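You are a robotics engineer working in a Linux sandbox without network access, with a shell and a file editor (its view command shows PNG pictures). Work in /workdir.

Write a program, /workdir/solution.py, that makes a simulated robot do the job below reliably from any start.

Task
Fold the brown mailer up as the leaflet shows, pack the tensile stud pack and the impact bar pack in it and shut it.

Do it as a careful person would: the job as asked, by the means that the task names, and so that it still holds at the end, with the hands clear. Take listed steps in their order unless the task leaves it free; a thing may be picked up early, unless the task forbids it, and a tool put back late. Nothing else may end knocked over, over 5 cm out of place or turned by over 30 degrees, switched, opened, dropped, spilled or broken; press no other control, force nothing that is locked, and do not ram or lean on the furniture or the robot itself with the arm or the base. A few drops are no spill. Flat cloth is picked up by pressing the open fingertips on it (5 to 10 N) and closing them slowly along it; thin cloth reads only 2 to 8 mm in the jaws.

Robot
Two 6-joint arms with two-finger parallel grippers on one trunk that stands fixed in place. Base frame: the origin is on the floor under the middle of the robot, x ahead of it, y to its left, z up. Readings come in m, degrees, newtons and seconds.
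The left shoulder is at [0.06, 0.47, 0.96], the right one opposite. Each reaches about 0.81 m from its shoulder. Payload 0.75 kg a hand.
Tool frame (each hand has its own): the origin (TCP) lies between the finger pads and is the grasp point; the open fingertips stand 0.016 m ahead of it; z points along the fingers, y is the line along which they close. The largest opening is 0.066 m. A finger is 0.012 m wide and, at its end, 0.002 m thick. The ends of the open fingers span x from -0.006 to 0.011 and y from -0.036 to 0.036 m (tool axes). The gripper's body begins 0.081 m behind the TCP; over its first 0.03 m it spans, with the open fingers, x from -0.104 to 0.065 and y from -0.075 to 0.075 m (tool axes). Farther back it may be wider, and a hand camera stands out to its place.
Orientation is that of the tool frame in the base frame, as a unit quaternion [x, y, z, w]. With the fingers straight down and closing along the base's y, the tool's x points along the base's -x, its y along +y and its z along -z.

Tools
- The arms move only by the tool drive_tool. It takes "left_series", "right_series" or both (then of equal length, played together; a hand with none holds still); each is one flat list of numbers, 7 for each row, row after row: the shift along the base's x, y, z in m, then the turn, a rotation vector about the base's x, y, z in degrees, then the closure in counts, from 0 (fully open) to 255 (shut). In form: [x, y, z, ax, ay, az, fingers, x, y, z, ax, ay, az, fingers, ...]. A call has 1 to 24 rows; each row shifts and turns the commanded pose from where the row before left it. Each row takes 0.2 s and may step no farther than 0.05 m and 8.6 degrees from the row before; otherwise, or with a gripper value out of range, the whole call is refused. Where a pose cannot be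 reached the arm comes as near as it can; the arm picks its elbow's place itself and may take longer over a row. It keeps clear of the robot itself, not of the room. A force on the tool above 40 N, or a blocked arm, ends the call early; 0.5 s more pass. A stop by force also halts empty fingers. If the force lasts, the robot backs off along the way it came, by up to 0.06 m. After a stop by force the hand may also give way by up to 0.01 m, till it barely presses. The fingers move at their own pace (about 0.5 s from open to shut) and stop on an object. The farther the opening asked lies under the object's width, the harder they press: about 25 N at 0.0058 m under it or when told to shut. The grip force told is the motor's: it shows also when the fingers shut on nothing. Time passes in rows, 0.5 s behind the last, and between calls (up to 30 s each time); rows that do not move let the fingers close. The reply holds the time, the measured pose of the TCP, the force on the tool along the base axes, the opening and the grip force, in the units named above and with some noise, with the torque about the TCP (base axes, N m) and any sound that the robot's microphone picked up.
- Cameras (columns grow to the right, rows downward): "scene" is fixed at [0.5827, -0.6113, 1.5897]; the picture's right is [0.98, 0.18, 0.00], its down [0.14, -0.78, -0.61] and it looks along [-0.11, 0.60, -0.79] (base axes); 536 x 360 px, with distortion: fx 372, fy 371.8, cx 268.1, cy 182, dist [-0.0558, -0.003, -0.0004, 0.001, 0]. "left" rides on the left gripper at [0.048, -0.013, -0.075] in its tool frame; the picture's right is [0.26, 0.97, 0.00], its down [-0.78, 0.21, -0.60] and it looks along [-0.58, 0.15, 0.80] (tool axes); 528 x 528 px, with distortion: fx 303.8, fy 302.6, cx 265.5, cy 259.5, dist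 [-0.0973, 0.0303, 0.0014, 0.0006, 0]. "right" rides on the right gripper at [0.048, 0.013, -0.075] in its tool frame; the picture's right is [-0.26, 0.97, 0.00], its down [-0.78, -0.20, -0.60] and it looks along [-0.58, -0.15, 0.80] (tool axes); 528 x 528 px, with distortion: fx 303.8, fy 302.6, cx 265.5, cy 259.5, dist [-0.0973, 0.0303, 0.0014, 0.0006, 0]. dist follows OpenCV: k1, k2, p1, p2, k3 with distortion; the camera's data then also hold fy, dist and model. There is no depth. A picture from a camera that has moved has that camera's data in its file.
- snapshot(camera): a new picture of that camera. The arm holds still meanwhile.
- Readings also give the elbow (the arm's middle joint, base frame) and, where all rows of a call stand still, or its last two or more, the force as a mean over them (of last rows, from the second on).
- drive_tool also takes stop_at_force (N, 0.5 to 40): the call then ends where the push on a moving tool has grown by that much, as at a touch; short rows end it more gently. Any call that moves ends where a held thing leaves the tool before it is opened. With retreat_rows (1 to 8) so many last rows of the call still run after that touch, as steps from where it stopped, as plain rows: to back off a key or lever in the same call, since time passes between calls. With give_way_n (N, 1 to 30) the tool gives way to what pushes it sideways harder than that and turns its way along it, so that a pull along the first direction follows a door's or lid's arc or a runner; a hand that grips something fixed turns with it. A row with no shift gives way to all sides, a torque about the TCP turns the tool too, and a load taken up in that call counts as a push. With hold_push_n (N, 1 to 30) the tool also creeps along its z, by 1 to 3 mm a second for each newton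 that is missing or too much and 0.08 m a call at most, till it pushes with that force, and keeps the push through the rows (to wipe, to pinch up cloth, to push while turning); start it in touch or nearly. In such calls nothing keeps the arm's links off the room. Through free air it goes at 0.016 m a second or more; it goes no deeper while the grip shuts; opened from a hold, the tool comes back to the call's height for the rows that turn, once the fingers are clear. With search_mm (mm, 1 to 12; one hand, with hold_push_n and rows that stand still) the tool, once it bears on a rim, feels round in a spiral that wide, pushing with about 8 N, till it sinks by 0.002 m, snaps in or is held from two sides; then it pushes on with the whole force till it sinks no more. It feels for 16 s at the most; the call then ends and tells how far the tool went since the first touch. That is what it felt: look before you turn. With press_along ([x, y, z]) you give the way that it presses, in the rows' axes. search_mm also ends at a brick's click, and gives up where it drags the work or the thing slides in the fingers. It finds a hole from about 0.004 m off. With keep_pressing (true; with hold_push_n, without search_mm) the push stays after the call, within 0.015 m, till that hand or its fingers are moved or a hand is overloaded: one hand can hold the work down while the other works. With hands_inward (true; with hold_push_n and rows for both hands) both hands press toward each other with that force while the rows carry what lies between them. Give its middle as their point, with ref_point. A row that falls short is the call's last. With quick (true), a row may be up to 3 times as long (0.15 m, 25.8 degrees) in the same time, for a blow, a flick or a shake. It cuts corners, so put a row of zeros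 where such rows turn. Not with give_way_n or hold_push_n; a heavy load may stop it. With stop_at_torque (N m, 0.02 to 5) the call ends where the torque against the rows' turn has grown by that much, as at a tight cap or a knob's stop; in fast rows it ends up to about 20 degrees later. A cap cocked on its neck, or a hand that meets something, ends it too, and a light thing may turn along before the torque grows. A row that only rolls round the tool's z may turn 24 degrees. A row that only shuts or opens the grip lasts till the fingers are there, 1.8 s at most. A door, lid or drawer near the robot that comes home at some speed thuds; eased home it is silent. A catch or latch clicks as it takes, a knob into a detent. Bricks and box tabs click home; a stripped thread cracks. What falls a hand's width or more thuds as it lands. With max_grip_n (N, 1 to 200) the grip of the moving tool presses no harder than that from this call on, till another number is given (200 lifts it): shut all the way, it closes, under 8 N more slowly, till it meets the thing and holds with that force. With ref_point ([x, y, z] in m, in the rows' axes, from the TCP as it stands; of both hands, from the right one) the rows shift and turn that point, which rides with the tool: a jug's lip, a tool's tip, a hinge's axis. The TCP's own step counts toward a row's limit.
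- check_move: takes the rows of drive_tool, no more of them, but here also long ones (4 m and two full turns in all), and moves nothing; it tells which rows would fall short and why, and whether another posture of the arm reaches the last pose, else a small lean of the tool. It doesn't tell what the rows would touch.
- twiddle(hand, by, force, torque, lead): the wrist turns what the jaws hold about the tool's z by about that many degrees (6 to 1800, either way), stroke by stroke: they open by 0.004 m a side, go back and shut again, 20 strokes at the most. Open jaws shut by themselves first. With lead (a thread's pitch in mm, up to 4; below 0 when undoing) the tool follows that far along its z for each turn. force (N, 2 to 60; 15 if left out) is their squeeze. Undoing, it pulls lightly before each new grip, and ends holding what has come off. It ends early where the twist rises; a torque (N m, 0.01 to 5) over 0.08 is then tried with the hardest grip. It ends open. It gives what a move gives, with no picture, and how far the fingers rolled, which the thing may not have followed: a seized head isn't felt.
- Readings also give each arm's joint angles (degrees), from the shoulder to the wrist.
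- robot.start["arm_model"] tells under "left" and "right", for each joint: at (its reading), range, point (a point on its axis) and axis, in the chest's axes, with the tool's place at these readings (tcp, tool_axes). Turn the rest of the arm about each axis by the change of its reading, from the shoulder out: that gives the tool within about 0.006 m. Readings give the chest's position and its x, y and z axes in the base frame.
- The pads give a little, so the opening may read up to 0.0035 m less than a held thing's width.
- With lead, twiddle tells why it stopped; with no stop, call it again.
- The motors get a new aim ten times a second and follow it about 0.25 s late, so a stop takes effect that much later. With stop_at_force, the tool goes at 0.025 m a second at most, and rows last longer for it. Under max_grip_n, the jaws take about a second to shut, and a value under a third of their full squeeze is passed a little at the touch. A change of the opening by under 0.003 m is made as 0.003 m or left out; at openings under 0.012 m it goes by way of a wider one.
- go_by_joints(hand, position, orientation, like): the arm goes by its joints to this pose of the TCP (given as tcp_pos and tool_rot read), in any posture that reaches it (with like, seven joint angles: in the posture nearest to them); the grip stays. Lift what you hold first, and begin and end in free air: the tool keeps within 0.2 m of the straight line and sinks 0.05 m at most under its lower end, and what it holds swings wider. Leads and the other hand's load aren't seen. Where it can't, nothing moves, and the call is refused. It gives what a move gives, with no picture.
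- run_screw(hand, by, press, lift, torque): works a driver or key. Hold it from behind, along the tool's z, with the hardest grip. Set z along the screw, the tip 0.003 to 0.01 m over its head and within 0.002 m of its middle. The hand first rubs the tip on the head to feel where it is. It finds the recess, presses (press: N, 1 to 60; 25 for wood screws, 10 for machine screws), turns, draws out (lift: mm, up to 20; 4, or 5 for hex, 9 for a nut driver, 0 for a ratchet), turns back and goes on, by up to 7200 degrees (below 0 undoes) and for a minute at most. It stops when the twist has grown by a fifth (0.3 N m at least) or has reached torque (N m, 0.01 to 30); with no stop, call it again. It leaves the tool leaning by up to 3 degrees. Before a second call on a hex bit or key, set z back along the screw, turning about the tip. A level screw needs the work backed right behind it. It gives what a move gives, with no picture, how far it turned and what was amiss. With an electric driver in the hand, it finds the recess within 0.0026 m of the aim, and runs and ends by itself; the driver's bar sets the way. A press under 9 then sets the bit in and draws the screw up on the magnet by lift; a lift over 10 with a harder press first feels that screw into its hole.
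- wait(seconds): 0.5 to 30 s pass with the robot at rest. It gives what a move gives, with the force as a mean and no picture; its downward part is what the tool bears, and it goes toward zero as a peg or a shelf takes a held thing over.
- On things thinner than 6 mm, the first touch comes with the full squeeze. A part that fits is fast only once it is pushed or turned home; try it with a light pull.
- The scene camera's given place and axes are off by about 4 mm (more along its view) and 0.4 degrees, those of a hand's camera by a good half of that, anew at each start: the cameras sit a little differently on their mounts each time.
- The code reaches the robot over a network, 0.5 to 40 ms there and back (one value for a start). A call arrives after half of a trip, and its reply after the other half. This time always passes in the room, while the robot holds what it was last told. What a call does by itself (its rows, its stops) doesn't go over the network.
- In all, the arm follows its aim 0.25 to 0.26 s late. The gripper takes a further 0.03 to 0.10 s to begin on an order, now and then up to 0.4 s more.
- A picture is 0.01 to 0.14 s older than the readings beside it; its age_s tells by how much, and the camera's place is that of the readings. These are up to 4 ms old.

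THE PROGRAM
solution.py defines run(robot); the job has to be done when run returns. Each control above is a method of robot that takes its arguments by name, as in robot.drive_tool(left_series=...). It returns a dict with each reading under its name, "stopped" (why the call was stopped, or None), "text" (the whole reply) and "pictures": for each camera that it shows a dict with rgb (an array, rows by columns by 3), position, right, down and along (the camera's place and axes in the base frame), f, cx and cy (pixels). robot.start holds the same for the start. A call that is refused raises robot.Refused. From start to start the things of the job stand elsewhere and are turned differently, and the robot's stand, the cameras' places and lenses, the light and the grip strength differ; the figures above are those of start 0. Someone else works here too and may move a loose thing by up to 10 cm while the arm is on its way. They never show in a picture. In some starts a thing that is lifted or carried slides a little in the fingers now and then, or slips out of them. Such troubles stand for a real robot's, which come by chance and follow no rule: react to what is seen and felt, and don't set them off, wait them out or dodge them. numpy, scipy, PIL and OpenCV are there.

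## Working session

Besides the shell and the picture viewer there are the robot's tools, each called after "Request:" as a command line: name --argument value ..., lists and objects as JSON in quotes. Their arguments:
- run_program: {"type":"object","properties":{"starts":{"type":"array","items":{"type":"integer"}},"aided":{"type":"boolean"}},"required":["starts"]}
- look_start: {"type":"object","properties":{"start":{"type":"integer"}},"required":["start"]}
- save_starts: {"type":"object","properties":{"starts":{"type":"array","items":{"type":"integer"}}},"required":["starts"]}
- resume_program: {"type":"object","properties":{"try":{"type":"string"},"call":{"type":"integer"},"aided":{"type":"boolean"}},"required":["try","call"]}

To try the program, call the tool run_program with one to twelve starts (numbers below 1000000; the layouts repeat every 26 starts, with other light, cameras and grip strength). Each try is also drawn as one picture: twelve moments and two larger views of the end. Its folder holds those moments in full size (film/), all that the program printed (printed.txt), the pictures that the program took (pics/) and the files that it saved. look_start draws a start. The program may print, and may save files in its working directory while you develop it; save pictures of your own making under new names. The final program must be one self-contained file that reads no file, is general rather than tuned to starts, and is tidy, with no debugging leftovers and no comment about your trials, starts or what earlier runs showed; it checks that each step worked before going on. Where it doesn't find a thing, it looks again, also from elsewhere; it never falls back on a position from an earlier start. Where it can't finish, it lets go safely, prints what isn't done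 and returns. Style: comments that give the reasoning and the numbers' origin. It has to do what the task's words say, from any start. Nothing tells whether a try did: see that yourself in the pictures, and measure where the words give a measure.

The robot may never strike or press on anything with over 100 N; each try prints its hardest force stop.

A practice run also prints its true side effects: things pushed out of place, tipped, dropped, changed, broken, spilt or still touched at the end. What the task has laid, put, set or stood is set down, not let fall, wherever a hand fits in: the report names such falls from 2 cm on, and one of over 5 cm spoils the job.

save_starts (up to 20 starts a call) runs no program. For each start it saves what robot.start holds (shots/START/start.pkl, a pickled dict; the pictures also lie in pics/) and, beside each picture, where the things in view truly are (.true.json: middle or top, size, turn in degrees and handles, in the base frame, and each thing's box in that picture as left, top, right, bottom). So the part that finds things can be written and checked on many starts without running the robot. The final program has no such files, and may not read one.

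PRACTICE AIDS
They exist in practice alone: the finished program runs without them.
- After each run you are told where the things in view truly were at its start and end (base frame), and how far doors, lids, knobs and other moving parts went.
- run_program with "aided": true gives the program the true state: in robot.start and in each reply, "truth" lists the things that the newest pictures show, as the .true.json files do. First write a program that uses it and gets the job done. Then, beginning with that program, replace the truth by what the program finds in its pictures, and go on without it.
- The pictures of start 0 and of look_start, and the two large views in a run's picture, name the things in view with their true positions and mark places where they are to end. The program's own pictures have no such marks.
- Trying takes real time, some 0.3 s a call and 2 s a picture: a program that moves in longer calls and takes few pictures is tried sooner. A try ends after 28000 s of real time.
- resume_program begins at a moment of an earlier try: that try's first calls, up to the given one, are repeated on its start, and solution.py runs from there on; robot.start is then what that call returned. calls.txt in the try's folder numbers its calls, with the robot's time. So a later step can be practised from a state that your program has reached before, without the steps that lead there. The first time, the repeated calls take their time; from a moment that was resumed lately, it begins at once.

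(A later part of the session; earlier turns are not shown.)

```bash
cd /workdir; head -c 29000 dev/ops.py
```

```text
V=lambda *a:np.array(a,float); O=np.zeros(3); I4=np.eye(4)
def face(ang,name,u,v,off=THICK/2):
    """point on a panel's outer face, and the direction that folds it; u,v are the flat blank's coordinates"""
    T=panel_poses(I4,ang)[name]; return ap(T,[u,v,-off]),T[:3,2]
def low_corner(R,y):
    C=np.array([(x,y,16.) for x in(0,9.5)]); z=C@R[2]; return C[z<z.min()+.3].mean(0)
SIDES=[(d,f) for d in range(-45,46,9) for f in(1,-1)]; SIDECOST=np.array([(d/30)**2 for d,f in SIDES])
def jaws(p,out,lean,w,face=.5,low=False,**k):
    """jaws along out; face>0: the outer finger's pad, face<0: the inner finger's back"""
    R=[tilted(out,lean,d,f) for d,f in SIDES]; y=[f*np.sign(face)*(w/2+abs(face)) for d,f in SIDES]
    return At(p,R,w,[low_corner(r,v) if low else (4.5,v,16) for r,v in zip(R,y)],cost=SIDECOST,**k)
def volume(b,h,W): return swept(b.A[h],[(w.T,w.w) for w in W])
def ear_way(b,name,top=152,r=43,h=26):
    sx=1 if name[-1]=='R' else -1; sy=1 if name[0]=='b' else -1; wall='back' if sy>0 else 'front'; f0=b.ang[name]
    def at(t,gap=0,**k):
        ang={name:t}; p,n=face({**b.ang,**ang},name,sx*(94.9+r),sy*(61.5+h))
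        return At(p-n*gap,n=n,ang=ang,f=n*1.4*(gap==0),**k)
    g=14+.3*max(-f0,0); return [at(f0,g,back=60),at(f0,g,back=25),at(f0,g)]+[at(t,touch=(name,)) for t in np.r_[np.linspace(f0+12,top-6,8),top]]
def pinch_way(b,name,G,states,away,back=(65,35),w=36,between=()):
    """the hand rides on a panel through these hinge states; G holds the grasps (point, direction, cost) in the flat blank"""
    R=np.array([frame((*z,0),EZ*f) for p,z,c in G for f in(1,-1)]); P=np.repeat([(*p,0) for p,z,c in G],2,0); C=np.repeat([c for p,z,c in G],2)
    def at(ang,d=O,**k): T=panel_poses(I4,{**b.ang,**ang})[name]; return At(ap(T,P)+d,T[:3,:3]@R,ang=ang,cost=C/len(states),skip=(name,),touch=between,B=ang.get('B'),**k)
    return [at(states[0],back=d,w=w) for d in(*back,0)]+[at(a,w=0) for a in states]+[at(states[-1],V(*e),back=d,w=14) for d,e in away]
def wing_way(b,k,l0,end=48):
    sx=1 if k=='R' else -1; w0=b.ang['wing'+k]
    G=[((sx*(87+r),120.6+u),(-sx*np.sin(np.radians(g)),-np.cos(np.radians(g))),((g-12)/15)**2+((r-32)/5)**2) for r,u in((28,83),(33,81),(38,79)) for g in range(0,50,5)]
    S=[(l0,w0),((l0-2)/2,w0),(-2,w0),(-2,15),(-2,30),(-1,45),(0,60),(0,75),(2,93),(14,93),(26,92),(38,91),(end,91)]
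    return pinch_way(b,'wing'+k,G,[dict(lid=l,wingL=t,wingR=t) for l,t in S],((0,O),(28,O),(32,(sx*35,0,10)),(32,(sx*45,0,60))))
def lid_way(b,x,u,angles,f=3,gap=12):
    def at(t,g=0,**k):
        ang={'lid':t}; p,n=face({**b.ang,**ang},'lid',x,120.6+u); return At(p-n*g,n=n,ang=ang,f=n*f*(g==0),cost=(1+ANY[:,:,2]@-n)*6,**k)
    return [at(angles[0],gap,back=50),at(angles[0],gap)]+[at(t,touch=('lid','tuck')) for t in angles]
def backstop_way(b,x=-5):
    """shut fingers behind the back wall: their flank overhangs its upper edge"""
    R=ANY[ANY[:,2,2]<-np.cos(np.radians(46))]; C=R@(CORNERS-TIP).T; D=R@np.array([(u,v,-1) for u in(-.42,.27) for v in(-.39,.39)]).T; z=40
    y=np.minimum(C[:,1],C[:,1]+D[:,1]*(59-z-C[:,2])/np.maximum(D[:,2],.2)).min(1); p=np.c_[x+0*y,62.9-y,z+0*y]
    return [At(p+d,R,cost=((y+10)/5)**2,touch=t) for d,t in(((0,14,60),()),((0,12,0),()),((0,-1,0),('back','lid')))]
def tuck_way(b,k,top=92):
    sx=1 if k=='R' else -1; l=b.ang['lid']; t0=b.ang['tuck']
    G=[((sx*67,240.1+r),(-sx*np.cos(np.radians(g)),-np.sin(np.radians(g))),((r-27)/5)**2+(g/20)**2) for r in(23,27,31) for g in range(-15,36,5)]
    return pinch_way(b,'tuck',G,[dict(lid=l,tuck=t) for t in np.linspace(t0,top,7)]+[dict(lid=l,tuck=t) for t in(top-18,top-36)],((0,O),(28,O),(45,(0,0,10)),(45,(0,-10,60))),w=22)
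def corner_way(b,sx,d=28,w=42,x=0):
    """open jaws across the lid's front corner: one finger on the tuck, one over the lid"""
    l0,t0=b.ang['lid'],b.ang['tuck']; S=[(a,f) for a in range(0,41,5) for f in(1,-1)]
    def at(l,t,g,off=0,**k):
        ang=dict(lid=l,tuck=t); A={**b.ang,**ang}; p,n=face(A,'tuck',x,240.1+d,1.4+off); q,m=face(A,'lid',x,240.1,1.4+g); h=(p-q)@m; y=(-h*m+np.sqrt(w*w-h*h)*np.cross(EX,m)*-1*-1*np.sign(np.cross(EX,m)[1]))/w
        z=np.cross(EX,y); z*=np.sign(z@m); R=[frame(z-sx*EX*np.tan(np.radians(a)),y*f) for a,f in S]
        pt=[(4.5 if a==0 else 9.5*(r[:,0]@z>0),-f*w/2,16) for r,(a,f) in zip(R,S)]
        return At(p,R,w,pt,ang=ang,cost=[(a/25)**2 for a,f in S],f=(n*np.interp(t-t0,[0,45],[0,5.5])+m*np.interp(l-l0,[4,20],[0,1.5]))*(off==0),skip=('lid','tuck'),**k)
    return [at(l0,t0,10,8,back=50),at(l0,t0,10,8)]+[at(l0+dl,t,g) for dl,t,g in((0,t0+10,8),(2,(t0+100)/2+5,6),(3,100,4),(3,114,2))]+[at(l,t,0) for l,t in((59,114),(66,113),(73,108))]
def hold_way(b,spots,lean=45,**k):
    tilt=np.degrees(np.arccos(-ANY[:,2,2])); i=tilt<lean+1
    R=np.tile(ANY[i],(len(spots),1,1)); p=np.repeat([(x,y,1.4) for x,y,*_ in spots],i.sum(),0); c=np.concatenate([(tilt[i]/30)**2+sum(s[2:]) for s in spots])
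    return [At(p,R,n=-EZ,cost=c,back=z,**k) for z in(70,30,0)]
class Edge:
    """a free edge of the flat blank: its point e, outward direction, the hinge that it turns about, the lift's angle and forces"""
    def __init__(s,e,out,c,axis,top,fn,ft,names,fade=((25,50),(1,.6))): s.fade=fade; s.e=V(*e,-1.4); s.out=out; s.c=V(*c,-1.4); s.axis=axis; s.top=top; s.fn=fn; s.ft=ft; s.names=names
    def X(s,t,shift=O): return about(s.c+shift,s.axis*t)
LID=('back','lid','tuck','wingL','wingR')
def back_edge(ft=6.2,top=39): return Edge((-112,224.8),hor(109.6),(0,66),EX,top,1.8,ft,LID,((28,39),(1,.9)))
def front_edge(x,top=51): return Edge((x,-120.4),-EY,(0,-61.5),-EX,top,3.4,10,('front',))
def side_edge(k):
    sx=1 if k=='R' else -1; return Edge((sx*221.7,0),sx*EX,(sx*157.4,0),-sx*EY,51,2.2,9,('outer'+k,'top'+k,'inner'+k))
def pry_way(E):
    J=lambda p,**k:jaws(p,E.out,8,66,1,True,skip=E.names,**k)
    return [J(E.e+E.out*9+EZ*70),J(E.e+E.out*9+EZ*9),J(E.e+E.out*9),J(ap(E.X(E.top),E.e))]
OVER=((139,6),(144,9))
def press_force(t,f,out,down): return unit(arc(O,1-down,t+90,out)-down*EZ)*f
def front_way(b,x,t0):
    c=V(x,-61.5,0); out=-EY; e=arc(c,58.9,t0,out,off=1.4); p=V(x,e[1]-6,max(e[2]-9,2)); J=lambda p,l,w,t,**k:jaws(p,out,l,w,.5,True,ang={'front':t},skip=('front',),**k)
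    S=[J(p+EZ*70,14,62,t0),J(p,14,62,t0)]
    for t,l,w,m,d in((t0+5,15,62,9,0),(35,17,60,9,0),(50,20,56,9,0),(65,20,50,10,.2),(80,20,44,11,.5),(95,20,36,12.5,.6),(110,20,28,14,.6),(122,18,20,15,.6),(133,15,14,15.5,.5)):
        t=max(t,t0+5)
        S.append(J(arc(c-EX*max(t-80,0)/7,58.9,t,out,off=1.4)-arc(O,m,max(90-l,t),out),l,w,t,f=arc(O,np.interp(t,[30,110],[3.6,5.2]),max(t,40)+90,out)-arc(O,5*d,t,out)-EX*2*d))
    S+=[J(arc(c-EX*8,44,t,out,off=1.4),14,14,t,f=press_force(t,f,out,.5)) for t,f in OVER]
    for k in S: k.cost=((np.degrees(np.arcsin(-k.R[:,0,2]))-32)/30)**2
    return S
def back_way(b,ang):
    E=back_edge(); x=-35; c=V(x,61.5,0); e=ap(panel_poses(I4,ang)['wingL'],E.e); b0,l0=ang['back'],ang['lid']
    J=lambda p,l,t,d,o=E.out,**k:jaws(p,o,l,0,-2,True,ang={'back':t,'lid':l0+d},touch=LID,**k); p=e-EZ*min(14,e[2]-1)
    S=[J(p+E.out*8+EZ*70,24,b0,0),J(p+E.out*8,24,b0,0)]
    for t,d in((b0+2,2),(b0+11,8),(28,12),(44,12),(60,12),(76,12)):
        t=min(max(t,b0+d),80)
        X=panel_poses(I4,{'back':t,'lid':l0+d})['wingL']; th=t+l0+d; l=np.interp(th,[30,60,95],[24,26,35]); o=unit(E.out+(EY-E.out)*np.interp(th,[45,90],[0,1]))
        S.append(J(ap(X,E.e-E.out*2)-arc(O,16,max(110-l,th),EY),l,t,d,o,f=X[:3,:3]@(-E.out*np.interp(th,[25,50],[1.5,0])+EZ*1.6)))
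    S+=[J(arc(c-EX*30,100,93,EY,off=1.4),45,88,8,EY,f=-EY*2.5)]+[J(arc(c,49,t,EY,off=1.4),l,t,d-l0,EY,f=arc(O,f,t+90,EY)) for t,l,d,f in((92,45,0,4.5),(105,45,0,5),(120,44,-5,6.5),(132,42,-22,9))]
    S+=[J(arc(c,49,t,EY,off=1.4),42,t,104-t-l0,EY,f=press_force(t,f+3,EY,.5)) for t,f in OVER]
    return S+[jaws(c+p,EY,l,0,-2,True,skip=LID) for p,l in(((0,-25,45),42),((0,5,52),45),((-20,30,110),40),((-60,30,190),30))]
HULL=np.array([c[:3]+c[3:]*u for c in BOXES for u in np.ndindex(5,5,5) for u in[np.array(u)/2-1] if (abs(u)==1).sum()>1],np.float32)
def lid_stop(at):
    """how well the hand stops the lid while the back wall goes over"""
    P=HULL@np.swapaxes(at.R,1,2).astype(np.float32)+(at.T[:,None,:3,3]-arc((0,61.5,0),59.1,144,EY)).astype(np.float32); d=np.hypot(P[...,1],P[...,2]); a=np.degrees(np.arctan2(P[...,2],P[...,1])); x=abs(P[...,0])
    wide=np.where((x<np.where(d<120,145,92))&(d<185),a,150).min(1); a=np.where((x<80)&(d<165),a,150); i=a.argmin(1); k=np.arange(len(i)); a=a[k,i]
    return ((a-104)/5)**2+(over(d[k,i],100,999)/10)**2+(over(a-wide,0,3)/2)**2
class Side:
    """one double side wall as a chain of three hinges"""
    def __init__(s,k): s.k=k; s.sx=1 if k=='R' else -1; s.out=s.sx*EX; s.names=('outer'+k,'top'+k,'inner'+k); s.C=s.out*98.3
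    def at(s,o,t,i,d,off=1.4): return arc(s.C+arc(O,59.1,o,s.out)+arc(O,6.7,o+t,s.out),d,o+t+i,s.out,off=off)
    def tip(s,o,t,i,lean,m): return s.at(o,t,i,57.6)-arc(O,m,max(110-lean,o+t+i),s.out)
    def J(s,p,l,w,face=-2,**k): return jaws(p,s.out,l,w,face,skip=s.names+('fear'+s.k,'bear'+s.k),**k)
    def lift(s,ang):
        o0,t0,i0=[ang[n] for n in s.names]; out=s.out; p=s.tip(o0,t0,i0,35,15); p[2]=max(p[2],1); S=[s.J(p+out*8+EZ*70,35,0),s.J(p+out*8,35,0),s.J(p,35,0,f=-out*1.5)]
        for o,l,m in((12,38,15),(27,42,16),(45,44,18),(60,42,20),(75,38,22),(90,34,24)):
            S.append(s.J(s.tip(o,t0+8,i0+8,l,m),l,0,f=arc(O,1.4,o+t0+i0+106,out)))
        return S
    def roll(s,ang):
        o0,t0,i0=[ang[n] for n in s.names]; out=s.out; p=s.tip(o0,t0,i0,38,38)+out*16; S=[s.J(p+arc(O,70,62,out),38,0),s.J(p,38,0)]; i=i0+12
        for o,l,w in((o0+8,38,0),((o0+96)/2,36,0),(88,34,10)): S.append(s.J(s.tip(o,t0+6,i0+6,l,39),l,w,f=arc(O,2,o+t0+i0+125,out)))
        for t,l,w in((18,32,18),(35,28,26),(55,24,34),(72,20,38)): S.append(s.J(s.at(92,t,i,18),l,w,f=arc(O,4.5,92+t+i+90+max(60-t,0)/2,out)))
        return S+[s.J(out*x+EZ*z,l,w,-.1,f=-EZ*f) for x,z,l,w,f in((72,46,14,36,4),(69,35,8,36,3),(67,23,3,36,2),(66,10,0,36,1))]
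def brace_way(sx):
    """open fingers laid across the sloping tops of both ears of one side"""
    out=sx*EX; S=[(l,d,f) for l in(48,54,60) for d in(0,) for f in(1,-1)]; R=[frame(-out*np.sin(np.radians(l))-EZ*np.cos(np.radians(l)),EY*f) for l,d,f in S]
    pt=[(14.3,0,0) if r[2,0]<0 else (-7.2,0,0) for r in R]; N=('fear'+'LR'[sx>0],'bear'+'LR'[sx>0])
    return [At(out*94.9+EZ*z,R,w,pt,cost=[(l-54)**2/36 for l,d,f in S],skip=N,f=-EZ*f) for z,w,f in((130,60,0),(72,60,0),(62,60,5),(55,44,8),(50,28,10),(45,12,12))]
class Hand:
    def __init__(s,b,h): s.b=b; s.h=h; s.a=b.A[h]; s.names=()
    def T(s,p,R=None): R=s.R if R is None else R; return s.b.B0@pose(R,np.asarray(p,float)-R@s.a.pt)
    @property
    def p(s): return s.b.tip(s.h)
    @property
    def R(s): return (inv(s.b.B0)@s.a.goal)[:3,:3]
    @property
    def aim(s): return ap(inv(s.b.B0)@s.a.goal,s.a.pt)
    @property
    def F(s): return s.b.B0[:3,:3].T@s.a.force
    @property
    def other(s): return Hand(s.b,OTHER[s.h])
    def go(s,*W,**k): return s.b.go(**{s.h:list(W)},**k)
    def to(s,p,f=None,w=None,v=40,free=False,**k): return s.go((s.T(p),f,w),v=v,free=free,**k)
    def say(s,t,snap=False):
        if snap: s.b.snap('scene')
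        s.b.say(t+f' w={s.a.w:.0f}',*s.names,hands=[s.h])
    def plan(s,S,tag='',**k): return plan(s.b,s.h,S,tag,**k)
    def follow(s,W,v=50,w=30,free=False,loaded=True,**k):
        s.a.pt=W[-1].pt; return s.go(*[(x.T,x.f*loaded,x.w) for x in W],v=v,w=w,free=free,**k)
    def arrive(s,W):
        s.a.pt=W[0].pt; travel(s.b,s.h,W[0].T,W[0].w)
        if len(W)>1: s.follow(W[1:],80,free=True); s.b.settle(s.h)
    def trace(s,W,fmax=10,gain=.8,v=40,w=25,tag='',snap=(),x=O):
        """the load that the model lacks is learnt from the joints' deflection"""
        for i,k in enumerate(W):
            t=k.f+x; t=t*min(1,fmax/(np.linalg.norm(t)+1e-9)); s.a.pt=k.pt
            s.go((k.T,t,k.w),v=v,w=w,free=False); x=t-k.f+gain*(s.F-t)
            if tag: s.say(f'{tag}{i}',i in snap)
        return x
    def leave(s,d=None):
        if s.b.holder and s.b.holder[0]==s.h: s.b.holder=None
        d=-70*s.R[:,2] if d is None else V(*d); s.go((s.T(s.aim),O,None),s.T(s.aim+unit(d)*15),s.T(s.aim+d),v=80)
    def home(s): home(s.b,s.h)
    def look(s,**ranges): look(s.b,[s.h],**ranges)
    def hold(s,spots,avoid,f=16,extra=(),cost=None,**k):
        S=hold_way(s.b,spots,**k); o=s.other.a
        if cost: S[-1].cost=S[-1].cost+cost(S[-1])
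        s.press(s.plan(S,'hold',avoid=np.vstack([avoid,swept(o,[(o.goal,o.width)])]),extra=extra,same=True),f)
    def press(s,W,f):
        s.arrive(W[:2]); glance(s.b,OTHER[s.h]); p=W[-1].p; s.to(p+EZ*6,free=True,v=60); s.b.settle(s.h); s.to(p,v=25); s.to(p,f=-EZ*f,hold=1); s.b.holder=(s.h,f); s.say('hold')
    def dwell(s,t=20): s.b.take(s.b.r.wait(seconds=t))
    def pry(s,W,E):
        """friction lift: open jaws, the outer finger's pad on the edge"""
        s.arrive(W[:2]); out=E.out; s.to(E.e+out*9-EZ,f=-EZ*4,v=15,hold=1); s.say('landed')
        if s.p[2]<-4.6: s.to(E.e+out*9+EZ,f=O,v=20); s.to(E.e+out*1.5+EZ,v=20,hold=1); s.to(E.e+out*1.5-EZ,f=-EZ*3,v=15,hold=1); s.say('again')
        s.to(E.e*[1,1,0]+EZ*s.p[2]-out*1.5,f=-out*E.ft-EZ*3,v=15,hold=1)
        for _ in range(3):
            if -s.F@out>E.ft*.6: break
            s.to(s.p-out*2,v=15,hold=1)
        s.say('push'); p=s.p; s.go(*[(s.T(p+EZ*z),-out*E.ft+EZ*f,None) for z,f in((0,-2),(0,-1),(0,0),(.4,.4),(.8,.8))],hold=1,free=False); s.say('eased'); p=s.p*[1,1,0]+p*EZ; X=lambda t:E.X(t,p-E.e)
        s.go(*[(s.T(ap(X(t),p)),X(t)[:3,:3]@(-out*E.ft*np.interp(t,*E.fade)+EZ*E.fn*min(1,t/14)),None) for t in np.linspace(E.top/13,E.top,6)],v=45,free=False); s.say('pry')
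        s.go(*[(s.T(ap(X(t),p+out*d)),O,None) for d,t in((3,E.top-5),(12,E.top*.6))],v=40,free=False); s.leave((0,0,60))
    def overfold(s,W,name,c,out,r,goal,f):
        """pushes a wall over in steps, each aimed from where the fingertip has got to, and lets the crease set"""
        def angle(): d=s.p-c; return np.degrees(np.arctan2(d[2],d@out))-.7
        t=angle(); force=lambda t,f:press_force(t,f,out,np.interp(t,(108,135),(0,.45)))
        for k in range(20):
            s.say(f'over {t:.1f} f {f:.0f}')
            if t>goal-2.5: break
            u=min(t+(10 if t<125 else 6),goal); k=min(W,key=lambda k:abs(k.ang[name]-u)); s.a.pt=k.pt; s.go((s.T(arc(c,r,u+.7,out),k.R),force(u,f),k.w),v=25,hold=1,free=False); t0,t=t,angle()
            if f>=21 and t<t0+1: break
            f=min(21,f+np.clip((u-t)*.5,.5,4))
        s.to(s.p,f=force(t,f*.85)); s.dwell(25); s.say(f'held {angle():.1f}')
def pinch(b,h,force=14): b.grip(h,255,6,max_grip_n=force); b.A[h].pinching=True
def release(b,h,w=14): b.grip(h,cnt(w),3,max_grip_n=200); b.A[h].pinching=False
def until(done,op,tries):
    for _ in range(tries):
        if done(): return
        op()
    need(done())
def raise_back(b):
    s=Hand(b,'left'); s.names=('back','lid','bearL'); E=back_edge(); lifted=lambda:b.ang['back']*1.6+b.ang['lid']>4
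    P=s.plan(pry_way(E),'pry',avoid=(),same=True); W=s.plan(back_way(b,dict(back=7,lid=1)),'back',avoid=())
    s.other.hold([(-20+dx,y,abs(dx)/30+(y+40)/25) for dx in(0,30,60) for y in(-48,-32,-16)],volume(b,s.h,P+W[:-4]),20,cost=lid_stop,lean=54)
    forces=iter((4,4.7,5.4,6.2))
    def pry(): s.pry(P,back_edge(6.2,20)); s.say('first',True); s.pry(P,back_edge(next(forces))); b.ang.update(back=5,lid=-1); s.look(back=(0,12,1),lid=(-4,12,1))
    until(lifted,pry,4); W=s.plan(back_way(b,b.ang),'back')
    s.arrive(W[:2]); s.follow(W[2:5],v=50); s.say('lift'); s.follow(W[5:8],v=80); s.say('up'); s.follow(W[8:10],v=70); s.follow(W[10:11],v=30); s.overfold(W[10:-4],'back',V(W[-5].p[0],61.5,0),EY,49,146,5)
    b.ang.update(back=83,lid=-12); s.follow(W[-4:-2],v=60); s.follow(W[-2:],v=100,free=True); s.other.leave(); look(b,back=(40,100),lid=(-40,20),bearL=(-20,4),bearR=(-20,4))
def front_plans(b,ways,offsets,ys,same,extra=()):
    """the best of these ways for the right hand, together with a holder as nearly in line with it as there is room"""
    options=[]
    for x,S in ways:
        W=plan(b,'right',S,avoid=(),same=same,strict=False); c=b.last
        if options and c>min(o[0] for o in options): continue
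        H=plan(b,'left',hold_way(b,[(x-dx,y,(dx/35)**2) for dx in offsets for y in ys if abs(x-dx)<90]),avoid=volume(b,'right',W),same=True,strict=False,extra=extra); options.append((c+b.last,x,W,H))
    return min(options,key=lambda o:o[0])
def front_pry(b):
    y={x:ap(inv(b.mat)@b.B0,(x,-120,0))[1] for x in(75,40,-40,-75)}
    ways=[(x,pry_way(front_edge(x))) for x in y]
    for x,S in ways: S[0].cost=S[0].cost*(1 if y[x]<-216 else 8)+25*(y[x]>=-216)
    return front_plans(b,ways,(0,20,40),(-20,10,40),True)
def front_sweep(b,t0): return front_plans(b,[(x,front_way(b,x,t0)) for x in(78,55,32)],(25,42,60,80),(12,28),False,[card(b.B0,{**b.ang,'front':t},('front','fearL')) for t in(60,78,96,114,132,150)])
def loosen_front(b):
    s=Hand(b,'right'); s.names=('front','fearR'); o=s.other; top=51 if plate_gap(pose_row(b.B0),'front')[0]>5 else 29
    c,x,P,H=front_pry(b); log('front pry',round(c),x,H[-1].p.round(),'mat y',ap(inv(b.mat)@b.B0,[x,-120,0])[1].round(),top); need(c<100); o.press(H,20)
    def pry(): s.pry(P,front_edge(x,top)); b.ang['front']=top*.4; s.look(front=(0,30,1))
    until(lambda:b.ang['front']>7,pry,3); o.leave(); look(b)
def raise_front(b):
    s=Hand(b,'right'); s.names=('front','fearR'); o=s.other
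    c,x,W,H=front_sweep(b,b.ang['front']); log('front sweep',round(c),x,H[-1].p.round()); need(c<150); o.press(H,22)
    s.arrive(W[:2]); s.follow(W[2:7]); s.say('up'); s.follow(W[7:-2],v=35); s.follow(W[-2:-1],v=25); s.overfold(W[-4:],'front',V(x-8,-61.5,0),-EY,44,145,8)
    b.ang['front']=85; s.follow(W[-3:-9:-1],loaded=False); s.leave((0,-10,70)); o.leave(); look(b,front=(10,104),fearL=(-24,4),fearR=(-24,4))
def fold_ears(b,k):
    s=Hand(b,'right' if k=='R' else 'left'); sx=1 if k=='R' else -1; N=[n for n in('bear'+k,'fear'+k) if b.ang[n]<75]; W=[]; a0=dict(b.ang)
    for n in N: W+=s.plan(ear_way(b,n),n,avoid=()); b.ang[n]=90
    b.ang=a0; s.other.hold([(-sx*x,0,(x-30)/30) for x in(30,50,70)],volume(b,s.h,W),12)
    for n in N:
        wall=PANELS[n]['parent']; s.names=(n,wall); W=s.plan(ear_way(b,n),n); s.arrive(W[:3]); s.follow(W[3:-3],v=60); s.trace(W[-3:],fmax=4,tag=n); s.dwell()
        b.ang[n]=88; s.follow(W[-2:-7:-1],v=70,loaded=False); s.leave(); ranges={wall:(60,94),n:(-20,110,3)}
        if n==N[-1]: s.other.leave(); look(b,**ranges)
        else: s.look(**ranges)
def roll_side(b,k):
    s=Hand(b,'right' if k=='R' else 'left'); D=Side(k); o=s.other; out=D.out; s.names=D.names+('front','back'); E=side_edge(k); outer,top,inner=D.names; brace=not b.latched
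    if not brace or b.ang[outer]<28:
        P=s.plan(pry_way(E),'pry',same=True,avoid=()); W=s.plan(D.lift(dict(zip(D.names,(0,2,16)))),'lift',avoid=())
        if not brace: W+=s.plan(D.roll(dict(zip(D.names,(42,3,18)))),'roll',avoid=())
        o.hold([(-D.sx*x,0,x/30) for x in(0,25,50,65)],volume(b,s.h,P+W),18)
    def pry(): s.pry(P,E); b.ang.update({top:2,inner:14}); s.look(**{inner:(-2,34)})
    def lift():
        W=s.plan(D.lift(b.ang),'lift'); s.arrive(W[:2]); s.follow(W[2:],v=50); s.say('lift'); b.ang[outer]=42; s.follow(W[-2:-6:-1],loaded=False,v=60); s.leave((30*D.sx,0,60)); s.look(**{outer:(0,60),inner:(0,40)})
    until(lambda:D.at(*[b.ang[n] for n in D.names],57.6)[2]>8,pry,5); until(lambda:b.ang[outer]>=28,lift,2)
    if brace:
        if b.holder: o.leave()
        W=o.plan(brace_way(-D.sx),'brace',same=True); o.arrive(W[:2]); o.follow(W[2:],v=12,hold=2); s.say('braced')
    W=s.plan(D.roll(b.ang),'roll'); s.arrive(W[:2]); s.follow(W[2:-5],v=35,w=15); s.say('top'); s.follow(W[-5:],v=25,w=15); s.say('down')
    b.ang.update(dict.fromkeys(D.names,90.)); s.a.pt=TIP; s.to(out*85+EZ*11,f=O,w=32,v=20); o.leave((0,0,40)); b.clicks=0
    s.to(out*92+EZ*11,f=O,w=20,v=20,hold=2); s.say('half')
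    for _ in range(3):
        if not s.to(out*95+EZ*11,w=5,v=20,hold=5)['stopped']: break
    s.say('shut'); b.grip(s.h,cnt(38),4); s.to(s.p+EZ*70,v=60,free=True); s.say('out'); b.grip(s.h,255,4)
    s.to(out*94.5+EZ*68,free=True); b.settle(s.h); s.to(out*94.5+EZ*61,v=15); s.to(out*94+EZ*60.5,f=-EZ*12,hold=3); s.say('press'); s.leave((0,0,30))
    if b.clicks:
        b.latched.add(k); b.ang.update({'fear'+k:90.,'bear'+k:90.,'front':88.,'back':88.}); look(b,back=(70,94),front=(70,94),lid=(-40,10))
    else: look(b,**{outer:(30,96),top:(0,100,4),inner:(0,110,4)})
def shift(b,target,n=13):
    B=b.B0; H={h:Hand(b,h) for h in HANDS}; k=int(max(np.linalg.norm(ap(target,(x,0,0))-ap(B,(x,0,0))) for x in(-128,128))/25)+1
    Bs=[interp(B,target,u) for u in np.linspace(0,1,k+1)]; W={}; avoid=()
    for h,sx in(('left',-1),('right',1)):
        spots=[(sx*x,y,abs(x-128)/30+abs(y)/40) for x in(30,70,128,185) for y in(-30,0,30)]; at=lambda X,i:hold_way(b,spots,B=X)[i]
        W[h]=plan(b,h,[at(B,0),at(B,2),at(Bs[k//2],2),at(target,2),at(target,0)],'shift',avoid=avoid,same=True); avoid=swept(b.A[h],[(w.T,0) for w in W[h][:2]])
    G={}; P={}
    for h,s in H.items():
        s.arrive(W[h][:1]); h=='left' and glance(b,'right'); P[h]=p=W[h][1].p; s.to(p+EZ*6,free=True,v=70); b.settle(h); s.to(p,v=25); s.to(p,f=(0,0,-n),hold=1); G[h]=inv(B)@s.T((*p[:2],s.p[2]))
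    x={h:np.zeros(3) for h in H}
    for X0,X in zip(Bs,Bs[1:]):
        W={}
        for h,s in H.items():
            d=B[:3,:3].T@(ap(X,P[h])-ap(X0,P[h])); f=.35*n*d/max(np.linalg.norm(d),4)+x[h]-EZ*n
            W[h]=[(interp(X0,X,.15)@G[h],f,None),(X@G[h],f,None)]
        b.go(**W,v=40,free=False)
        for h,s in H.items(): x[h]=np.clip(x[h]+.5*(s.F-B[:3,:3].T@s.a.f)*[1,1,0],-2,2)
    b.say('shift')
    for h,s in H.items(): s.a.qd=s.a.q.copy()
    b.go(**{h:[(s.a.goal,(0,0,-n),None),(s.a.goal,(0,0,0),None),s.a.goal@pose(p=[0,0,-15]),s.a.goal@pose(p=[0,0,-70])] for h,s in H.items()},v=80)
    b.B0=target; look(b,slack=30); D=inv(target)@b.B0; log('shifted',D[:2,3],rv(D[:3,:3])[2])
def move_way(b,target):
    """the mailer is taken by its front wall once that stands, else by its lid"""
    states=[dict(B=pose(p=EZ*z)@interp(b.B0,target,u)) for u,z in((0,0),(0,2.5),(.33,2.5),(.67,2.5),(1,2.5),(1,0))]; away=((0,O),(35,O),(70,O))
    if b.ang['front']>65: return pinch_way(b,'front',[((x,-99),(np.sin(np.radians(g)),np.cos(np.radians(g))),(g/30)**2+abs(x)/60) for x in(-55,-28,28,55) for g in range(-50,51,10)],states,away)
    return pinch_way(b,'lid',[((sx*60,226),(-sx*np.sin(np.radians(g)),-np.cos(np.radians(g))),(g/40)**2) for sx in(-1,1) for g in range(-20,81,10)],states,away,(100,60),between=('tuck','wingL','wingR'))
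def plan_move(b,target):
    options=[]
    for u in(1,.66,.4):
        for h in HANDS: X=interp(b.B0,target,u); W=plan(b,h,move_way(b,X),same=True,strict=False,avoid=()); options.append((b.last+40*(1-u),h,W,X,b.low))
        if min(o[0] for o in options)<25: break
    return min(options,key=lambda o:o[0])
def move_box(b,target):
    c,h,W,X,low=plan_move(b,target); log('move',h,round(c),low,X[:2,3].round(),round(yaw_of(X))); need(c<150); s=Hand(b,h); travel(b,OTHER[h],PARK[OTHER[h]])
    s.arrive(W[:2]); glance(b,h); s.follow(W[2:3],80,free=True); b.settle(h); pinch(b,h); s.say('pinched'); s.follow(W[3:9],v=70,w=20,free=True,hold=1); b.B0=X; s.say('moved')
    release(b,h); s.follow(W[10:],v=80,free=True); look(b,slack=20); D=inv(X)@b.B0; log('moved',D[:2,3],rv(D[:3,:3])[2])
def surroundings(b,mat,board):
    b.mat=mat; b.board=board
    b.things={'leaflet':(mat@pose(rot([-25,0,0]),[0,216,0])@pose(p=[0,50,148]),V(300,50,150)),'board':(board,V(75,100,13))}
def need(c):
    if not c: raise Stop()
def where():
    import traceback; return [l.strip().split(', ',1)[-1] for l in traceback.format_exc().split('\n') if ', line' in l or 'Error' in l][1:]
def run(robot):
    try: main(robot)
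    except Exception: log('STOPPED',*where())
```

```bash
cd /workdir; tail -c +29001 dev/ops.py; cat dev/see.py dev/look.py
```

```text
def border(poly,step,hole=False):
    """points along a polygon's sides, and their outward normals"""
    poly=np.asarray(poly,float); sg=np.sign(cv2.contourArea(poly.astype(np.float32),True))*(-1 if hole else 1); out=[]
    for a,b in zip(poly,np.roll(poly,-1,0)):
        t=unit(b-a); k=max(1,round(np.linalg.norm(b-a)/step)); out+=[(*(a+(b-a)*(i+.5)/k),0,sg*t[1],-sg*t[0],0) for i in range(k)]
    return np.array(out)
def blank_outline():
    E=[np.c_[e,np.full(len(e),i)] for i,p in enumerate(PANELS.values()) for e in[border(p['poly'],5)]]+[np.c_[e,np.zeros(len(e))] for p in SLOTS for e in[border(p,5,True)]]; E=np.vstack(E)
    E=E[~((abs(E[:,0])>221)&(abs(abs(E[:,1])-32.5)<15))]; return E[:,:3],E[:,3:6],E[:,6].astype(int)
OUTLINE=blank_outline(); SHEET=np.full((700,700),-1,np.int32)
for i_,p_ in [*enumerate(p['poly'] for p in PANELS.values()),*((-1,p) for p in SLOTS)]: cv2.fillPoly(SHEET,[np.round(p_+350).astype(np.int32)],i_)
def lineage(n): return [] if n=='base' else [n]+lineage(PANELS[n]['parent'])
MOVES=np.array([[h in lineage(n) for h in HINGES] for n in NAMES])
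def first_hit(T,eye,D):
    """the nearest panel along each ray, and the multiple of D at which it is met"""
    o=np.einsum('pji,pj->pi',T[:,:3,:3],eye-T[:,:3,3]); d=D@T[:,:3,:3]; t=-o[:,2:]/np.where(abs(d[...,2])<1e-9,1e-9,d[...,2]); uv=np.clip(o[:,None,:2]+t[...,None]*d[...,:2]+350.5,0,699).astype(int)
    t=np.where((t>0)&(SHEET[uv[...,1],uv[...,0]]==np.arange(len(T))[:,None]),t,np.inf); return t.argmin(0),t.min(0)
def finger_mask(cam,mount,w):
    """the pixels that the hand's own fingers leave free"""
    m=np.ones((528,528),np.uint8); E=np.array([(x,y,z) for z,xs,t in((17,(-1,10.5),3),(-12,(-13,16),14),(-48,(-28,24),28),(-75,(-28,24),28)) for x in xs for y in(-1,t)])
    P=(E[:,None,None]+(E-E[:,None])[:,:,None]*np.linspace(0,1,9)[:,None]).reshape(-1,3)+EY*w/2
    for sy in(1,-1):
        Q=ap(inv(mount),P*(1,sy,1)); Q=Q[Q[:,2]>.5*np.hypot(Q[:,0],Q[:,1])]; cv2.fillConvexPoly(m,cv2.convexHull(cam.px(ap(cam.T,Q)).astype(np.int32)),0)
    return cv2.erode(m,np.ones((15,15),np.uint8))
def hue_of(C,tint): return C@tint/(C.mean(-1)+8)
class Outline:
    def likeness(s,inside,outside): return (hue_of(inside,s.tint)-hue_of(outside,s.tint))/s.contrast
class Shape(Outline):
    """a flat rectangle that stands out by its tint, a mix of red, green and blue that is higher inside than outside"""
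    hinges=()
    def __init__(s,size,tint,contrast,T=np.eye(4),lift=0.):
        E=border(np.array([(-1,-1),(1,-1),(1,1),(-1,1)])*size[:2]/2,max(2.5,size[1]/20)); s.P=E[:,:3]+EZ*lift; s.N=E[:,3:]; s.T=T; s.tint=np.array(tint,np.float32); s.contrast=contrast; s.ang={}
    def edges(s,cam,only=None): return ap(s.T,s.P),s.N@s.T[:3,:3].T,np.ones(len(s.P),bool),np.zeros((len(s.P),0,3))
class Label(Shape):
    """a pack's white label on its coloured top"""
    def likeness(s,inside,outside): return np.minimum(np.log((inside.min(-1)+8)/(outside.min(-1)+8))/.5,-hue_of(outside,s.tint)/.3)
class Mailer(Outline):
    hinges=HINGES; tint=np.array([1,-.5,-.5],np.float32); contrast=.16; hidden=()
    def __init__(s,T,ang): s.T=T; s.ang=ang
    def edges(s,cam,only=None):
        """the visible panel edges: points, outward directions square to the line of sight, whether they are on the silhouette, and their motion per degree of each hinge"""
        T=np.array(list(panel_poses(s.T,s.ang).values())); P,N,k=OUTLINE; eye=cam.T[:3,3]
        i=MOVES[k,HINGES.index(only)] if only else ~MOVES[:,[HINGES.index(n) for n in s.hidden]].any(1)[k]; P,N,k=P[i],N[i],k[i]
        R=T[k,:3,:3]; P=np.einsum('nij,nj->ni',R,P)+T[k,:3,3]; N=np.einsum('nij,nj->ni',R,N); up=R[:,:,2]; D=P-eye; far=np.linalg.norm(D,axis=1); out=np.cross(np.cross(N,up),D); out/=np.linalg.norm(out,axis=1)[:,None]+1e-9
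        out*=np.sign((out*N).sum(1))[:,None]; gap=np.maximum(3,2.5*far/cam.K[0,0])[:,None]; (a,ta),(c,tc)=first_hit(T,eye,D-out*gap),first_hit(T,eye,D+out*gap); rim=np.isinf(tc)
        alike=abs((T[c,:3,2]*up).sum(1))>.94; ok=(a==k)&np.isfinite(ta)&(rim|(((tc-1)*far>-6)&~(alike&((tc-1)*far<12))))
        P=P+up*np.sign((out*up).sum(1))[:,None]*THICK/2; axis=np.einsum('hij,hj->hi',T[1:,:3,:3],[PANELS[h]['axis'] for h in HINGES]); at=np.array([ap(t,PANELS[h]['at']) for t,h in zip(T[1:],HINGES)])
        return P[ok],out[ok],rim[ok],np.cross(axis,P[ok,None]-at)*np.radians(MOVES[k[ok]][...,None]*1.)
def smooth(cam):
    if not hasattr(cam,'soft'): cam.soft=cv2.GaussianBlur(cam.rgb.astype(np.float32),(0,0),.7)
    return cam.soft
def in_view(cam,P):
    u=cam.px(P); ok=(u>4).all(-1)&(u<np.array(cam.size)-5).all(-1)&((P-cam.T[:3,3])@cam.T[:3,2]>20)&(P[...,0]>165)
    if cam.free is not None: v=np.clip(u,0,527).astype(int); ok&=cam.free[v[...,1],v[...,0]]>0
    return ok
def sights(shape,cam,only=None):
    """the edges that the camera sees: where, which way is outward in the picture, and pixels outward for each mm of motion"""
    P,N,rim,J=shape.edges(cam,only); ok=in_view(cam,P)
    if len(cam.arms):
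        D=P-cam.T[:3,3]; far=np.linalg.norm(D,axis=1)[:,None]; C=cam.arms[:,:3]-cam.T[:3,3]; t=D@C.T/far; ok&=~((t>0)&(t<far)&((C*C).sum(1)-t*t<cam.arms[:,3]**2)).any(1)
    P,N,rim,J=P[ok],N[ok],rim[ok],J[ok]
    if not len(P): return None
    u=cam.px(P); G=np.stack([cam.px(P+e)-u for e in np.eye(3)],1); along=np.cross(N,shape.T[:3,2] if not shape.hinges else P-cam.T[:3,3]); t=np.einsum('ni,nij->nj',along,G); n=t[:,::-1]*(1,-1)/(np.linalg.norm(t,axis=1)[:,None]+1e-9)
    n*=np.sign(np.einsum('ni,nij,nj->n',N,G,n))[:,None]; g=np.einsum('nij,nj->ni',G,n)
    return dict(u=u,n=n,rim=rim,J=np.c_[g,np.radians(np.cross(P-shape.T[:3,3],g)),np.einsum('nhi,ni->nh',J,g)])
def profiles(shape,cam,span,only=None):
    """looks across each edge, span pixels either way: how much like an edge each place is (0 to 1), and how steep"""
    m=sights(shape,cam,only)
    if m is None: return None
    rim=m['rim'][:,None]; o=np.arange(-span-2.5,span+2.51,.5); C=samp(smooth(cam),m['u'][:,None]+o[:,None]*m['n'][:,None]); L=C.mean(2)+8; tint=C@shape.tint; hue=tint/L
    like=np.where(rim,(hue[:,:-10]-hue[:,10:])/shape.contrast,abs(np.log(L[:,1:-9]/L[:,9:-1]))/.2*(np.minimum(hue[:,:-10],hue[:,10:])>.08))
    steep=np.where(rim,tint[:,4:-6]-tint[:,6:-4],abs(L[:,4:-6]-L[:,6:-4]))/np.maximum(L[:,:-10],L[:,10:])
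    return dict(m,o=o[5:-5],like=np.clip(like,0,1),steep=steep)
def matches(shape,cam,span):
    m=profiles(shape,cam,span)
    if m is None: return None
    g=m['steep']*(m['like']>.5); k=(g*(1-.5*(m['o']/span)**2)).argmax(1); i=np.arange(len(k)); j=np.clip(k,1,g.shape[1]-2); a,b,c=(m['steep'][i,j+d] for d in(-1,0,1))
    m['d']=m['o'][j]+.5*np.clip((a-c)/(2*(a-2*b+c)-1e-9),-1,1); m['ok']=g[i,k]>0; return m
def refine(shape,cams,sigma,spans,loose={}):
    """moves the shape (sigma: spread of x, y, z and the three turns) and its hinges (loose) onto the edges in the pictures; returns the share of edges met"""
    S=np.r_[sigma,[loose.get(h,1e-3) for h in shape.hinges]]+1e-3; x=np.zeros(len(S)); M=[]
    for span in spans:
        M=[m for m in(matches(shape,c,span) for c in cams) if m]
        if not M: shape.count=shape.seen=0; return 0.
        get=lambda k:np.concatenate([m[k] for m in M]); J,d,ok=get('J'),get('d'),get('ok'); w0=ok*np.where(get('rim'),1,.4)/max(1,span/4)**2/4
        dx=np.zeros(len(S))
        for k in range(6):
            w=w0/(1+((d-J@dx)/max(.6,span/(2+k)))**2); H=(J.T*w)@J+np.diag(S**-2); dx=np.linalg.solve(H,(J.T*w)@d-x/S**2)
        x+=dx; shape.T=pose(rot(dx[3:6])@shape.T[:3,:3],shape.T[:3,3]+dx[:3]); shape.ang.update({h:shape.ang[h]+v for h,v in zip(shape.hinges,dx[6:])})
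    e=d-J@dx; shape.met=ok&(abs(e)<1.5); shape.M=M; shape.cov=np.linalg.inv(H); shape.spread=np.sqrt(np.diag(shape.cov)); rim=get('rim'); shape.count=(shape.met&rim).sum(); shape.seen=rim.sum(); return shape.count/max(rim.sum(),20)
def support(shape,cams,only=None,span=1.):
    M=[m for m in(profiles(shape,c,span,only) for c in cams) if m]
    return sum((np.minimum(m['like'],np.clip(m['steep']/np.where(m['rim'],.035,.04)[:,None],0,1)).max(1)-.4).sum() for m in M)
def scan(shape,cams,hinge,lo,hi,step=2.,spread=25.):
    """tries a hinge through a range of angles and keeps the one that the pictures bear out best"""
    t0=shape.ang[hinge]; A=np.arange(lo,hi+.1,step); S=[]
    for t in A: shape.ang[hinge]=t; S.append(support(shape,cams,hinge)-((t-t0)/spread)**2)
    shape.ang[hinge]=A[np.argmax(S)]; return max(S)
def scores(shape,cam,T,margin,most):
    """how well the shape's silhouette, as the camera sees it now, fits the picture at each of the poses T"""
    P,N,rim,_=shape.edges(cam); i=np.where(rim)[0]; i=i[np.linspace(0,len(i)-1,min(most,len(i))).astype(int)]; Q=ap(inv(shape.T),np.stack([P[i]-N[i]*margin,P[i]+N[i]*margin])); S=[]
    for t in np.array_split(T,len(T)//1500+1):
        W=Q.reshape(-1,3)@np.swapaxes(t[:,:3,:3],1,2)+t[:,None,:3,3]; v=samp(smooth(cam),cam.px(W)).reshape(len(t),2,-1,3); ok=in_view(cam,W).reshape(len(t),2,-1).all(1)
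        S.append((np.clip(shape.likeness(v[:,0],v[:,1]),-.5,1)*ok).mean(1))
    return np.concatenate(S)
def search(shape,cam,X,margin,most=160):
    """tries the shape at each row (x, y, yaw) of X"""
    T=np.tile(shape.T,(len(X),1,1)); T[:,:3,:3]=spin(EZ,X[:,2]); T[:,:2,3]=X[:,:2]; S=scores(shape,cam,T,margin,most); shape.T=T[S.argmax()]; return S.max()
def grid(*R): return np.stack(np.meshgrid(*[np.arange(*r) for r in R]),-1).reshape(-1,len(R)).astype(float)
def flat(xy,yaw=3.): return (xy,xy,0,0,0,yaw)
def flat_blank(T): return Mailer(T.copy(),dict.fromkeys(HINGES,0.))
def near(T,xy,step,turn,dturn): return grid((-xy,xy+.1,step),(-xy,xy+.1,step),(-turn,turn+.1,dturn))+(*T[:2,3],yaw_of(T))
def sight_blank(cam,B):
    """the flat blank as a camera of uncertain aim sees it"""
    turns=grid((-10.5,11,1.5),(-10.5,11,1.5),(-12,13,3)); R=Rot.from_rotvec(turns@cam.T[:3,:3].T,degrees=True).as_matrix(); eye=cam.T[:3,3]
    T=np.tile(B,(len(R),1,1)); T[:,:3,:3]=R@B[:3,:3]; T[:,:3,3]=eye+R@(B[:3,3]-eye); S=scores(flat_blank(B),cam,T,8,140)
    for _ in range(4):
        i=S.argmax(); M=flat_blank(T[i]); M.cam=cam; S[(abs(turns-turns[i])<(3.1,3.1,6.1)).all(1)]=-1
        if refine(M,[cam],(20,20,20,4,4,4),(18,12,9,6,4,3,2,2))>.7 and M.count>60: return M
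SIGMA=np.r_[1,1,1,3,3,3,2.5,2.5,2.5,.25,.25,.25,4,4,3,.35,.35]
def calibrate(arms,views,B,spread=(30,30,10,3)):
    """joint offsets, camera mounts and stands of both arms, and the blank's pose, that agree best with all the views"""
    W=[np.linalg.inv(np.linalg.cholesky(M.cov[:6,:6]+np.diag([.4,.4,.4,.1,.1,.1])**2)) for M in views]; n=len(SIGMA)
    def unpack(x): return {h:(v[:6],pose(rot(v[9:12]),v[6:9])@arms[h].HE,pose(p=v[12:15])@about(SH[h],(*v[15:],0))) for h,v in zip(HANDS,(x[:n],x[n:2*n]))},pose(rot(EZ*x[-1])@B[:3,:3],B[:3,3]+x[-4:-1])
    def misfit(x):
        A,X=unpack(x); out=[]
        for M,w in zip(views,W):
            h=M.cam.name; off,mount,stand=A[h]; T=M.cam.T@inv(stand@arms[h].told.fk(M.cam.q+off)@mount)@X; out.append(w@np.r_[(T-M.T)[:3,3],rv(T[:3,:3]@M.T[:3,:3].T)])
        return np.r_[np.concatenate(out),x/np.r_[SIGMA,SIGMA,spread]]
    x=least_squares(misfit,np.zeros(2*n+4),loss='soft_l1',f_scale=2.).x; return *unpack(x),np.linalg.norm(misfit(x)[:6*len(views)].reshape(-1,6),axis=1)
VIEWS=all_orientations(66,11,30); USE_TRUTH=True; RECORD=True
def view_poses(b,h,target,far,floor=80,avoid=None):
    """tool poses from which the camera sees the target in the part of its picture that the fingers leave free, with joint angles and cost"""
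    a=b.A[h]; T=np.concatenate([At(target,VIEWS,pt=ap(a.HE,unit((0,-.3,1))*d)).T for d in far]); T=T[T[:,2,3]>b.B0[2,3]+floor]
    m,q,k=margins(b,h,T,66,card(b.B0,b.ang),avoid=avoid,keep=np.zeros(len(T))); m['body']=np.minimum(m['body'],m['finger'])-20; return T[k],q,penalty(m)
def view_cost(b,cam,focus):
    """how uncertain this view leaves the mailer's pose and the hinges in focus"""
    m=sights(Mailer(b.B0,b.ang),cam)
    if m is None: return 99.
    J=m['J'][:,[0,1,5]+[6+HINGES.index(n) for n in focus]]; var=np.diag(np.linalg.inv((J.T*np.where(m['rim'],1,.2)/9)@J+np.eye(J.shape[1])/25)); return np.log1p(var/np.r_[.3,.3,.05,[.5]*len(focus)])@np.r_[1,1,1,[3]*len(focus)]
def home(b,h,focus=()):
    """the hand waits on its own side, jaws open, looking at the mailer"""
    a=b.A[h]; T,q,c=view_poses(b,h,ap(b.B0,(0,25,35)),(300,370),110); c=c+np.linalg.norm(T[:,:3,3]-PARK[h][:3,3],axis=1)/40+(abs(q-a.qd)*[1,1,1,1,1,.7]).max(1)/50; eyes=(T@a.HE)[:,:3,3]; picks=[]; left=c.copy()
    for _ in range(12):
        i=left.argmin(); picks.append((c[i]+view_cost(b,b.eye(h,T[i]),focus),i)); left[np.linalg.norm(eyes-eyes[i],axis=1)<50]+=3; left[i]=np.inf
    travel(b,h,T[min(picks)[1]],66)
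def track(M,cams,ranges={},loose={},slack=10):
    """fits the mailer to the pictures; the hinges in ranges may be anywhere within theirs"""
    M.hidden=list(ranges); refine(M,cams,flat(slack,slack/3),(9,6,4,3),loose); M.hidden=[]
    for n in HINGES:
        if n in ranges: scan(M,cams,n,*ranges[n])
    return refine(M,cams,flat(3,1),(4,3,2,2),{**loose,**dict.fromkeys(ranges,5.)})
def glance(b,h):
    """makes sure that the mailer still lies where it was seen"""
    cams=[b.snap(h),b.snap('scene')]; M=Mailer(b.B0.copy(),dict(b.ang)); share=refine(M,cams,flat(4,1.5),(5,3,2),dict.fromkeys(HINGES,1.)); D=inv(b.B0)@M.T
    log(b.n,'glance %.2f'%share,M.count,M.seen,D[:2,3].round(1),round(yaw_of(D),1)); need(M.seen<40 or (share>.3 and np.linalg.norm(D[:2,3])<5 and abs(yaw_of(D))<2.5))
def look(b,hands=HANDS,move=True,slack=10,**ranges):
    if move:
        for h in hands: home(b,h,list(ranges))
    b.take(b.r.wait(seconds=.5)); cams=[b.snap(c) for c in(*hands,'scene')]; M=Mailer(b.B0.copy(),dict(b.ang))
    loose={n:2. for n in HINGES if not(n[-1] in b.latched and n[:4]!='wing')}
    if RECORD: dump((cams,b.B0,b.ang,ranges,loose,slack,b.truth and b.B(),b.true),f'look_{b.n}.pkl')
    if slack>10: search(M,cams[-1],near(M.T,slack,6,slack*.6,3),6)
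    share=track(M,cams,ranges,loose)
    if share<.35:
        log('lost',round(share,2)); M=Mailer(b.B0.copy(),dict(b.ang)); search(M,cams[-1],near(M.T,130,8,48,4),7); share=track(M,cams,ranges,loose)
    if b.truth: D=inv(b.B())@M.T; log(b.n,'look %.2f'%share,M.count,'err',D[:2,3].round(1),round(yaw_of(D),1),{n:(round(b.true[n]),round(M.ang[n]-b.true[n])) for n in HINGES if n in ranges or abs(M.ang[n]-b.true[n])>2})
    else: log(b.n,'look %.2f'%share,M.count,M.T[:2,3].round(1),round(yaw_of(M.T),1),{n:round(M.ang[n]) for n in HINGES if n in ranges or abs(M.ang[n]-b.ang[n])>2})
    if b.truth and USE_TRUTH:
        b.ang=dict(b.true); b.B0=M.T if np.linalg.norm(D[:2,3])<3 and abs(yaw_of(D))<1.2 else b.B()
    else: b.B0,b.ang=M.T,M.ang
def find_blank(cam,z):
    M=flat_blank(pose(rot(-45*EZ),(330,100,z))); score=search(M,cam,grid((190,480,11),(-60,330,11),(-130,50,4)),9); return M.T if score>.4 and refine(M,[cam],flat(20),(5,3,2,2))>.4 else None
def find_surroundings(b,cam):
    z=b.B0[2,3]; mat=Shape(V(400,400),(-.5,1,-.5),.12,pose(p=(0,0,z-1.4))); search(mat,cam,near(b.B0,200,10,0,1)*[1,1,0]+[0,0,-45],9,80); search(mat,cam,near(mat.T,20,5,15,3),7,80); refine(mat,[cam],flat(20),(4,3,2))
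    board=Shape(V(150,200),(1,-.5,-.5),.16,pose(p=(0,0,z+6.6))); X=grid((350,830,9),(-420,170,9),(0,180,6)); score=search(board,cam,X[ap(inv(mat.T),X*[1,1,0])[:,0]>220],8,60); refine(board,[cam],flat(20),(4,3,2))
    surroundings(b,mat.T,board.T@pose(p=EZ*4)); log('mat',mat.T[:2,3].round(),round(yaw_of(mat.T)),'board %.2f'%score,board.T[:2,3].round(),round(yaw_of(board.T)))
def calibration_views(b,h,n=9):
    """views that differ as much as they can in the joints' angles, in a handy order"""
    T,q,c=view_poses(b,h,ap(b.B0,(-30 if h=='left' else 30,30,0)),(200,260,320),65); c=c+(over(abs(q[:,3]),0,100)+over(q[:,2],0,138)+over(q[:,1],-12,99))/3; D=(T@b.A[h].HE)[:,:3,3]-b.B0[:3,3]; c=c+over(D[:,2]/np.linalg.norm(D,axis=1),.45,1)*50+over(T[:,0,3],190,999)/5; ok=c<c.min()+3; T,q=T[ok],q[ok]; u=q/[25,20,25,40,30,80]; gap=np.linalg.norm(u-u.mean(0),axis=1); picks=[]
    while len(picks)<n and gap.max()>0:
        i=gap.argmax(); m=sights(flat_blank(b.B0),b.eye(h,T[i])); d=np.linalg.norm(u-u[i],axis=1)
        if m and len(m['u'])>130: picks.append(i); gap=np.minimum(gap,d)
        else: gap[d<.4]=0
    at=b.A[h].qd
    while picks: i=min(picks,key=lambda i:abs(q[i]-at).max()); picks.remove(i); at=q[i]; yield T[i]
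def survey(b):
    b.B0=place(330,100,-45); b.sync('left'); b.sync('right'); b.go(**PARK)
    for attempt in range(3):
        cam=b.snap('scene'); B=find_blank(cam,b.B0[2,3]); need(B is not None); b.B0=B; find_surroundings(b,cam); views=[]
        for h in HANDS:
            for T in calibration_views(b,h):
                travel(b,h,T,66,60); b.take(b.r.wait(seconds=.5)); M=sight_blank(b.snap(h),B)
                if M: views.append(M)
            travel(b,h,PARK[h],66,60)
        cam=b.snap('scene'); M=flat_blank(B); share=refine(M,[cam],flat(3,1),(3,2)); log('views',len(views),'unmoved %.2f'%share,(M.T-B)[:2,3])
        if share>.4 and np.linalg.norm((M.T-B)[:2,3])<3 and all(sum(v.cam.name==h for v in views)>5 for h in HANDS): break
    else: raise Stop()
    known=b.truth and USE_TRUTH; fit,X,e=calibrate(b.A,views,b.B(),(.1,.1,.1,.05)) if known else calibrate(b.A,views,B)
    if e.max()>6: fit,X,e=calibrate(b.A,[v for v,x in zip(views,e) if x<6],X,*[(.1,.1,.1,.05)]*bool(known))
    log('cal',np.sort(e)[[len(e)//2,-2,-1]].round(1),X[:3,3].round(1),round(yaw_of(X),1))
    if RECORD: dump((views,b.A,B,b.truth and b.B()),'cal.pkl')
    for h,a in b.A.items(): a.off,a.HE,stand=fit[h]; a.ch=a.told.moved(stand); log('  ',h,a.off.round(1),(ap(stand,SH[h])-SH[h]).round(1),rv(stand[:3,:3]).round(1))
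    b.B0=X; refine(M,[cam],(10,10,10,.4,.4,1),(3,2,2)); b.scene=X@inv(M.T)@b.scene; cam.T=b.scene@cam.T0; find_surroundings(b,cam)
```

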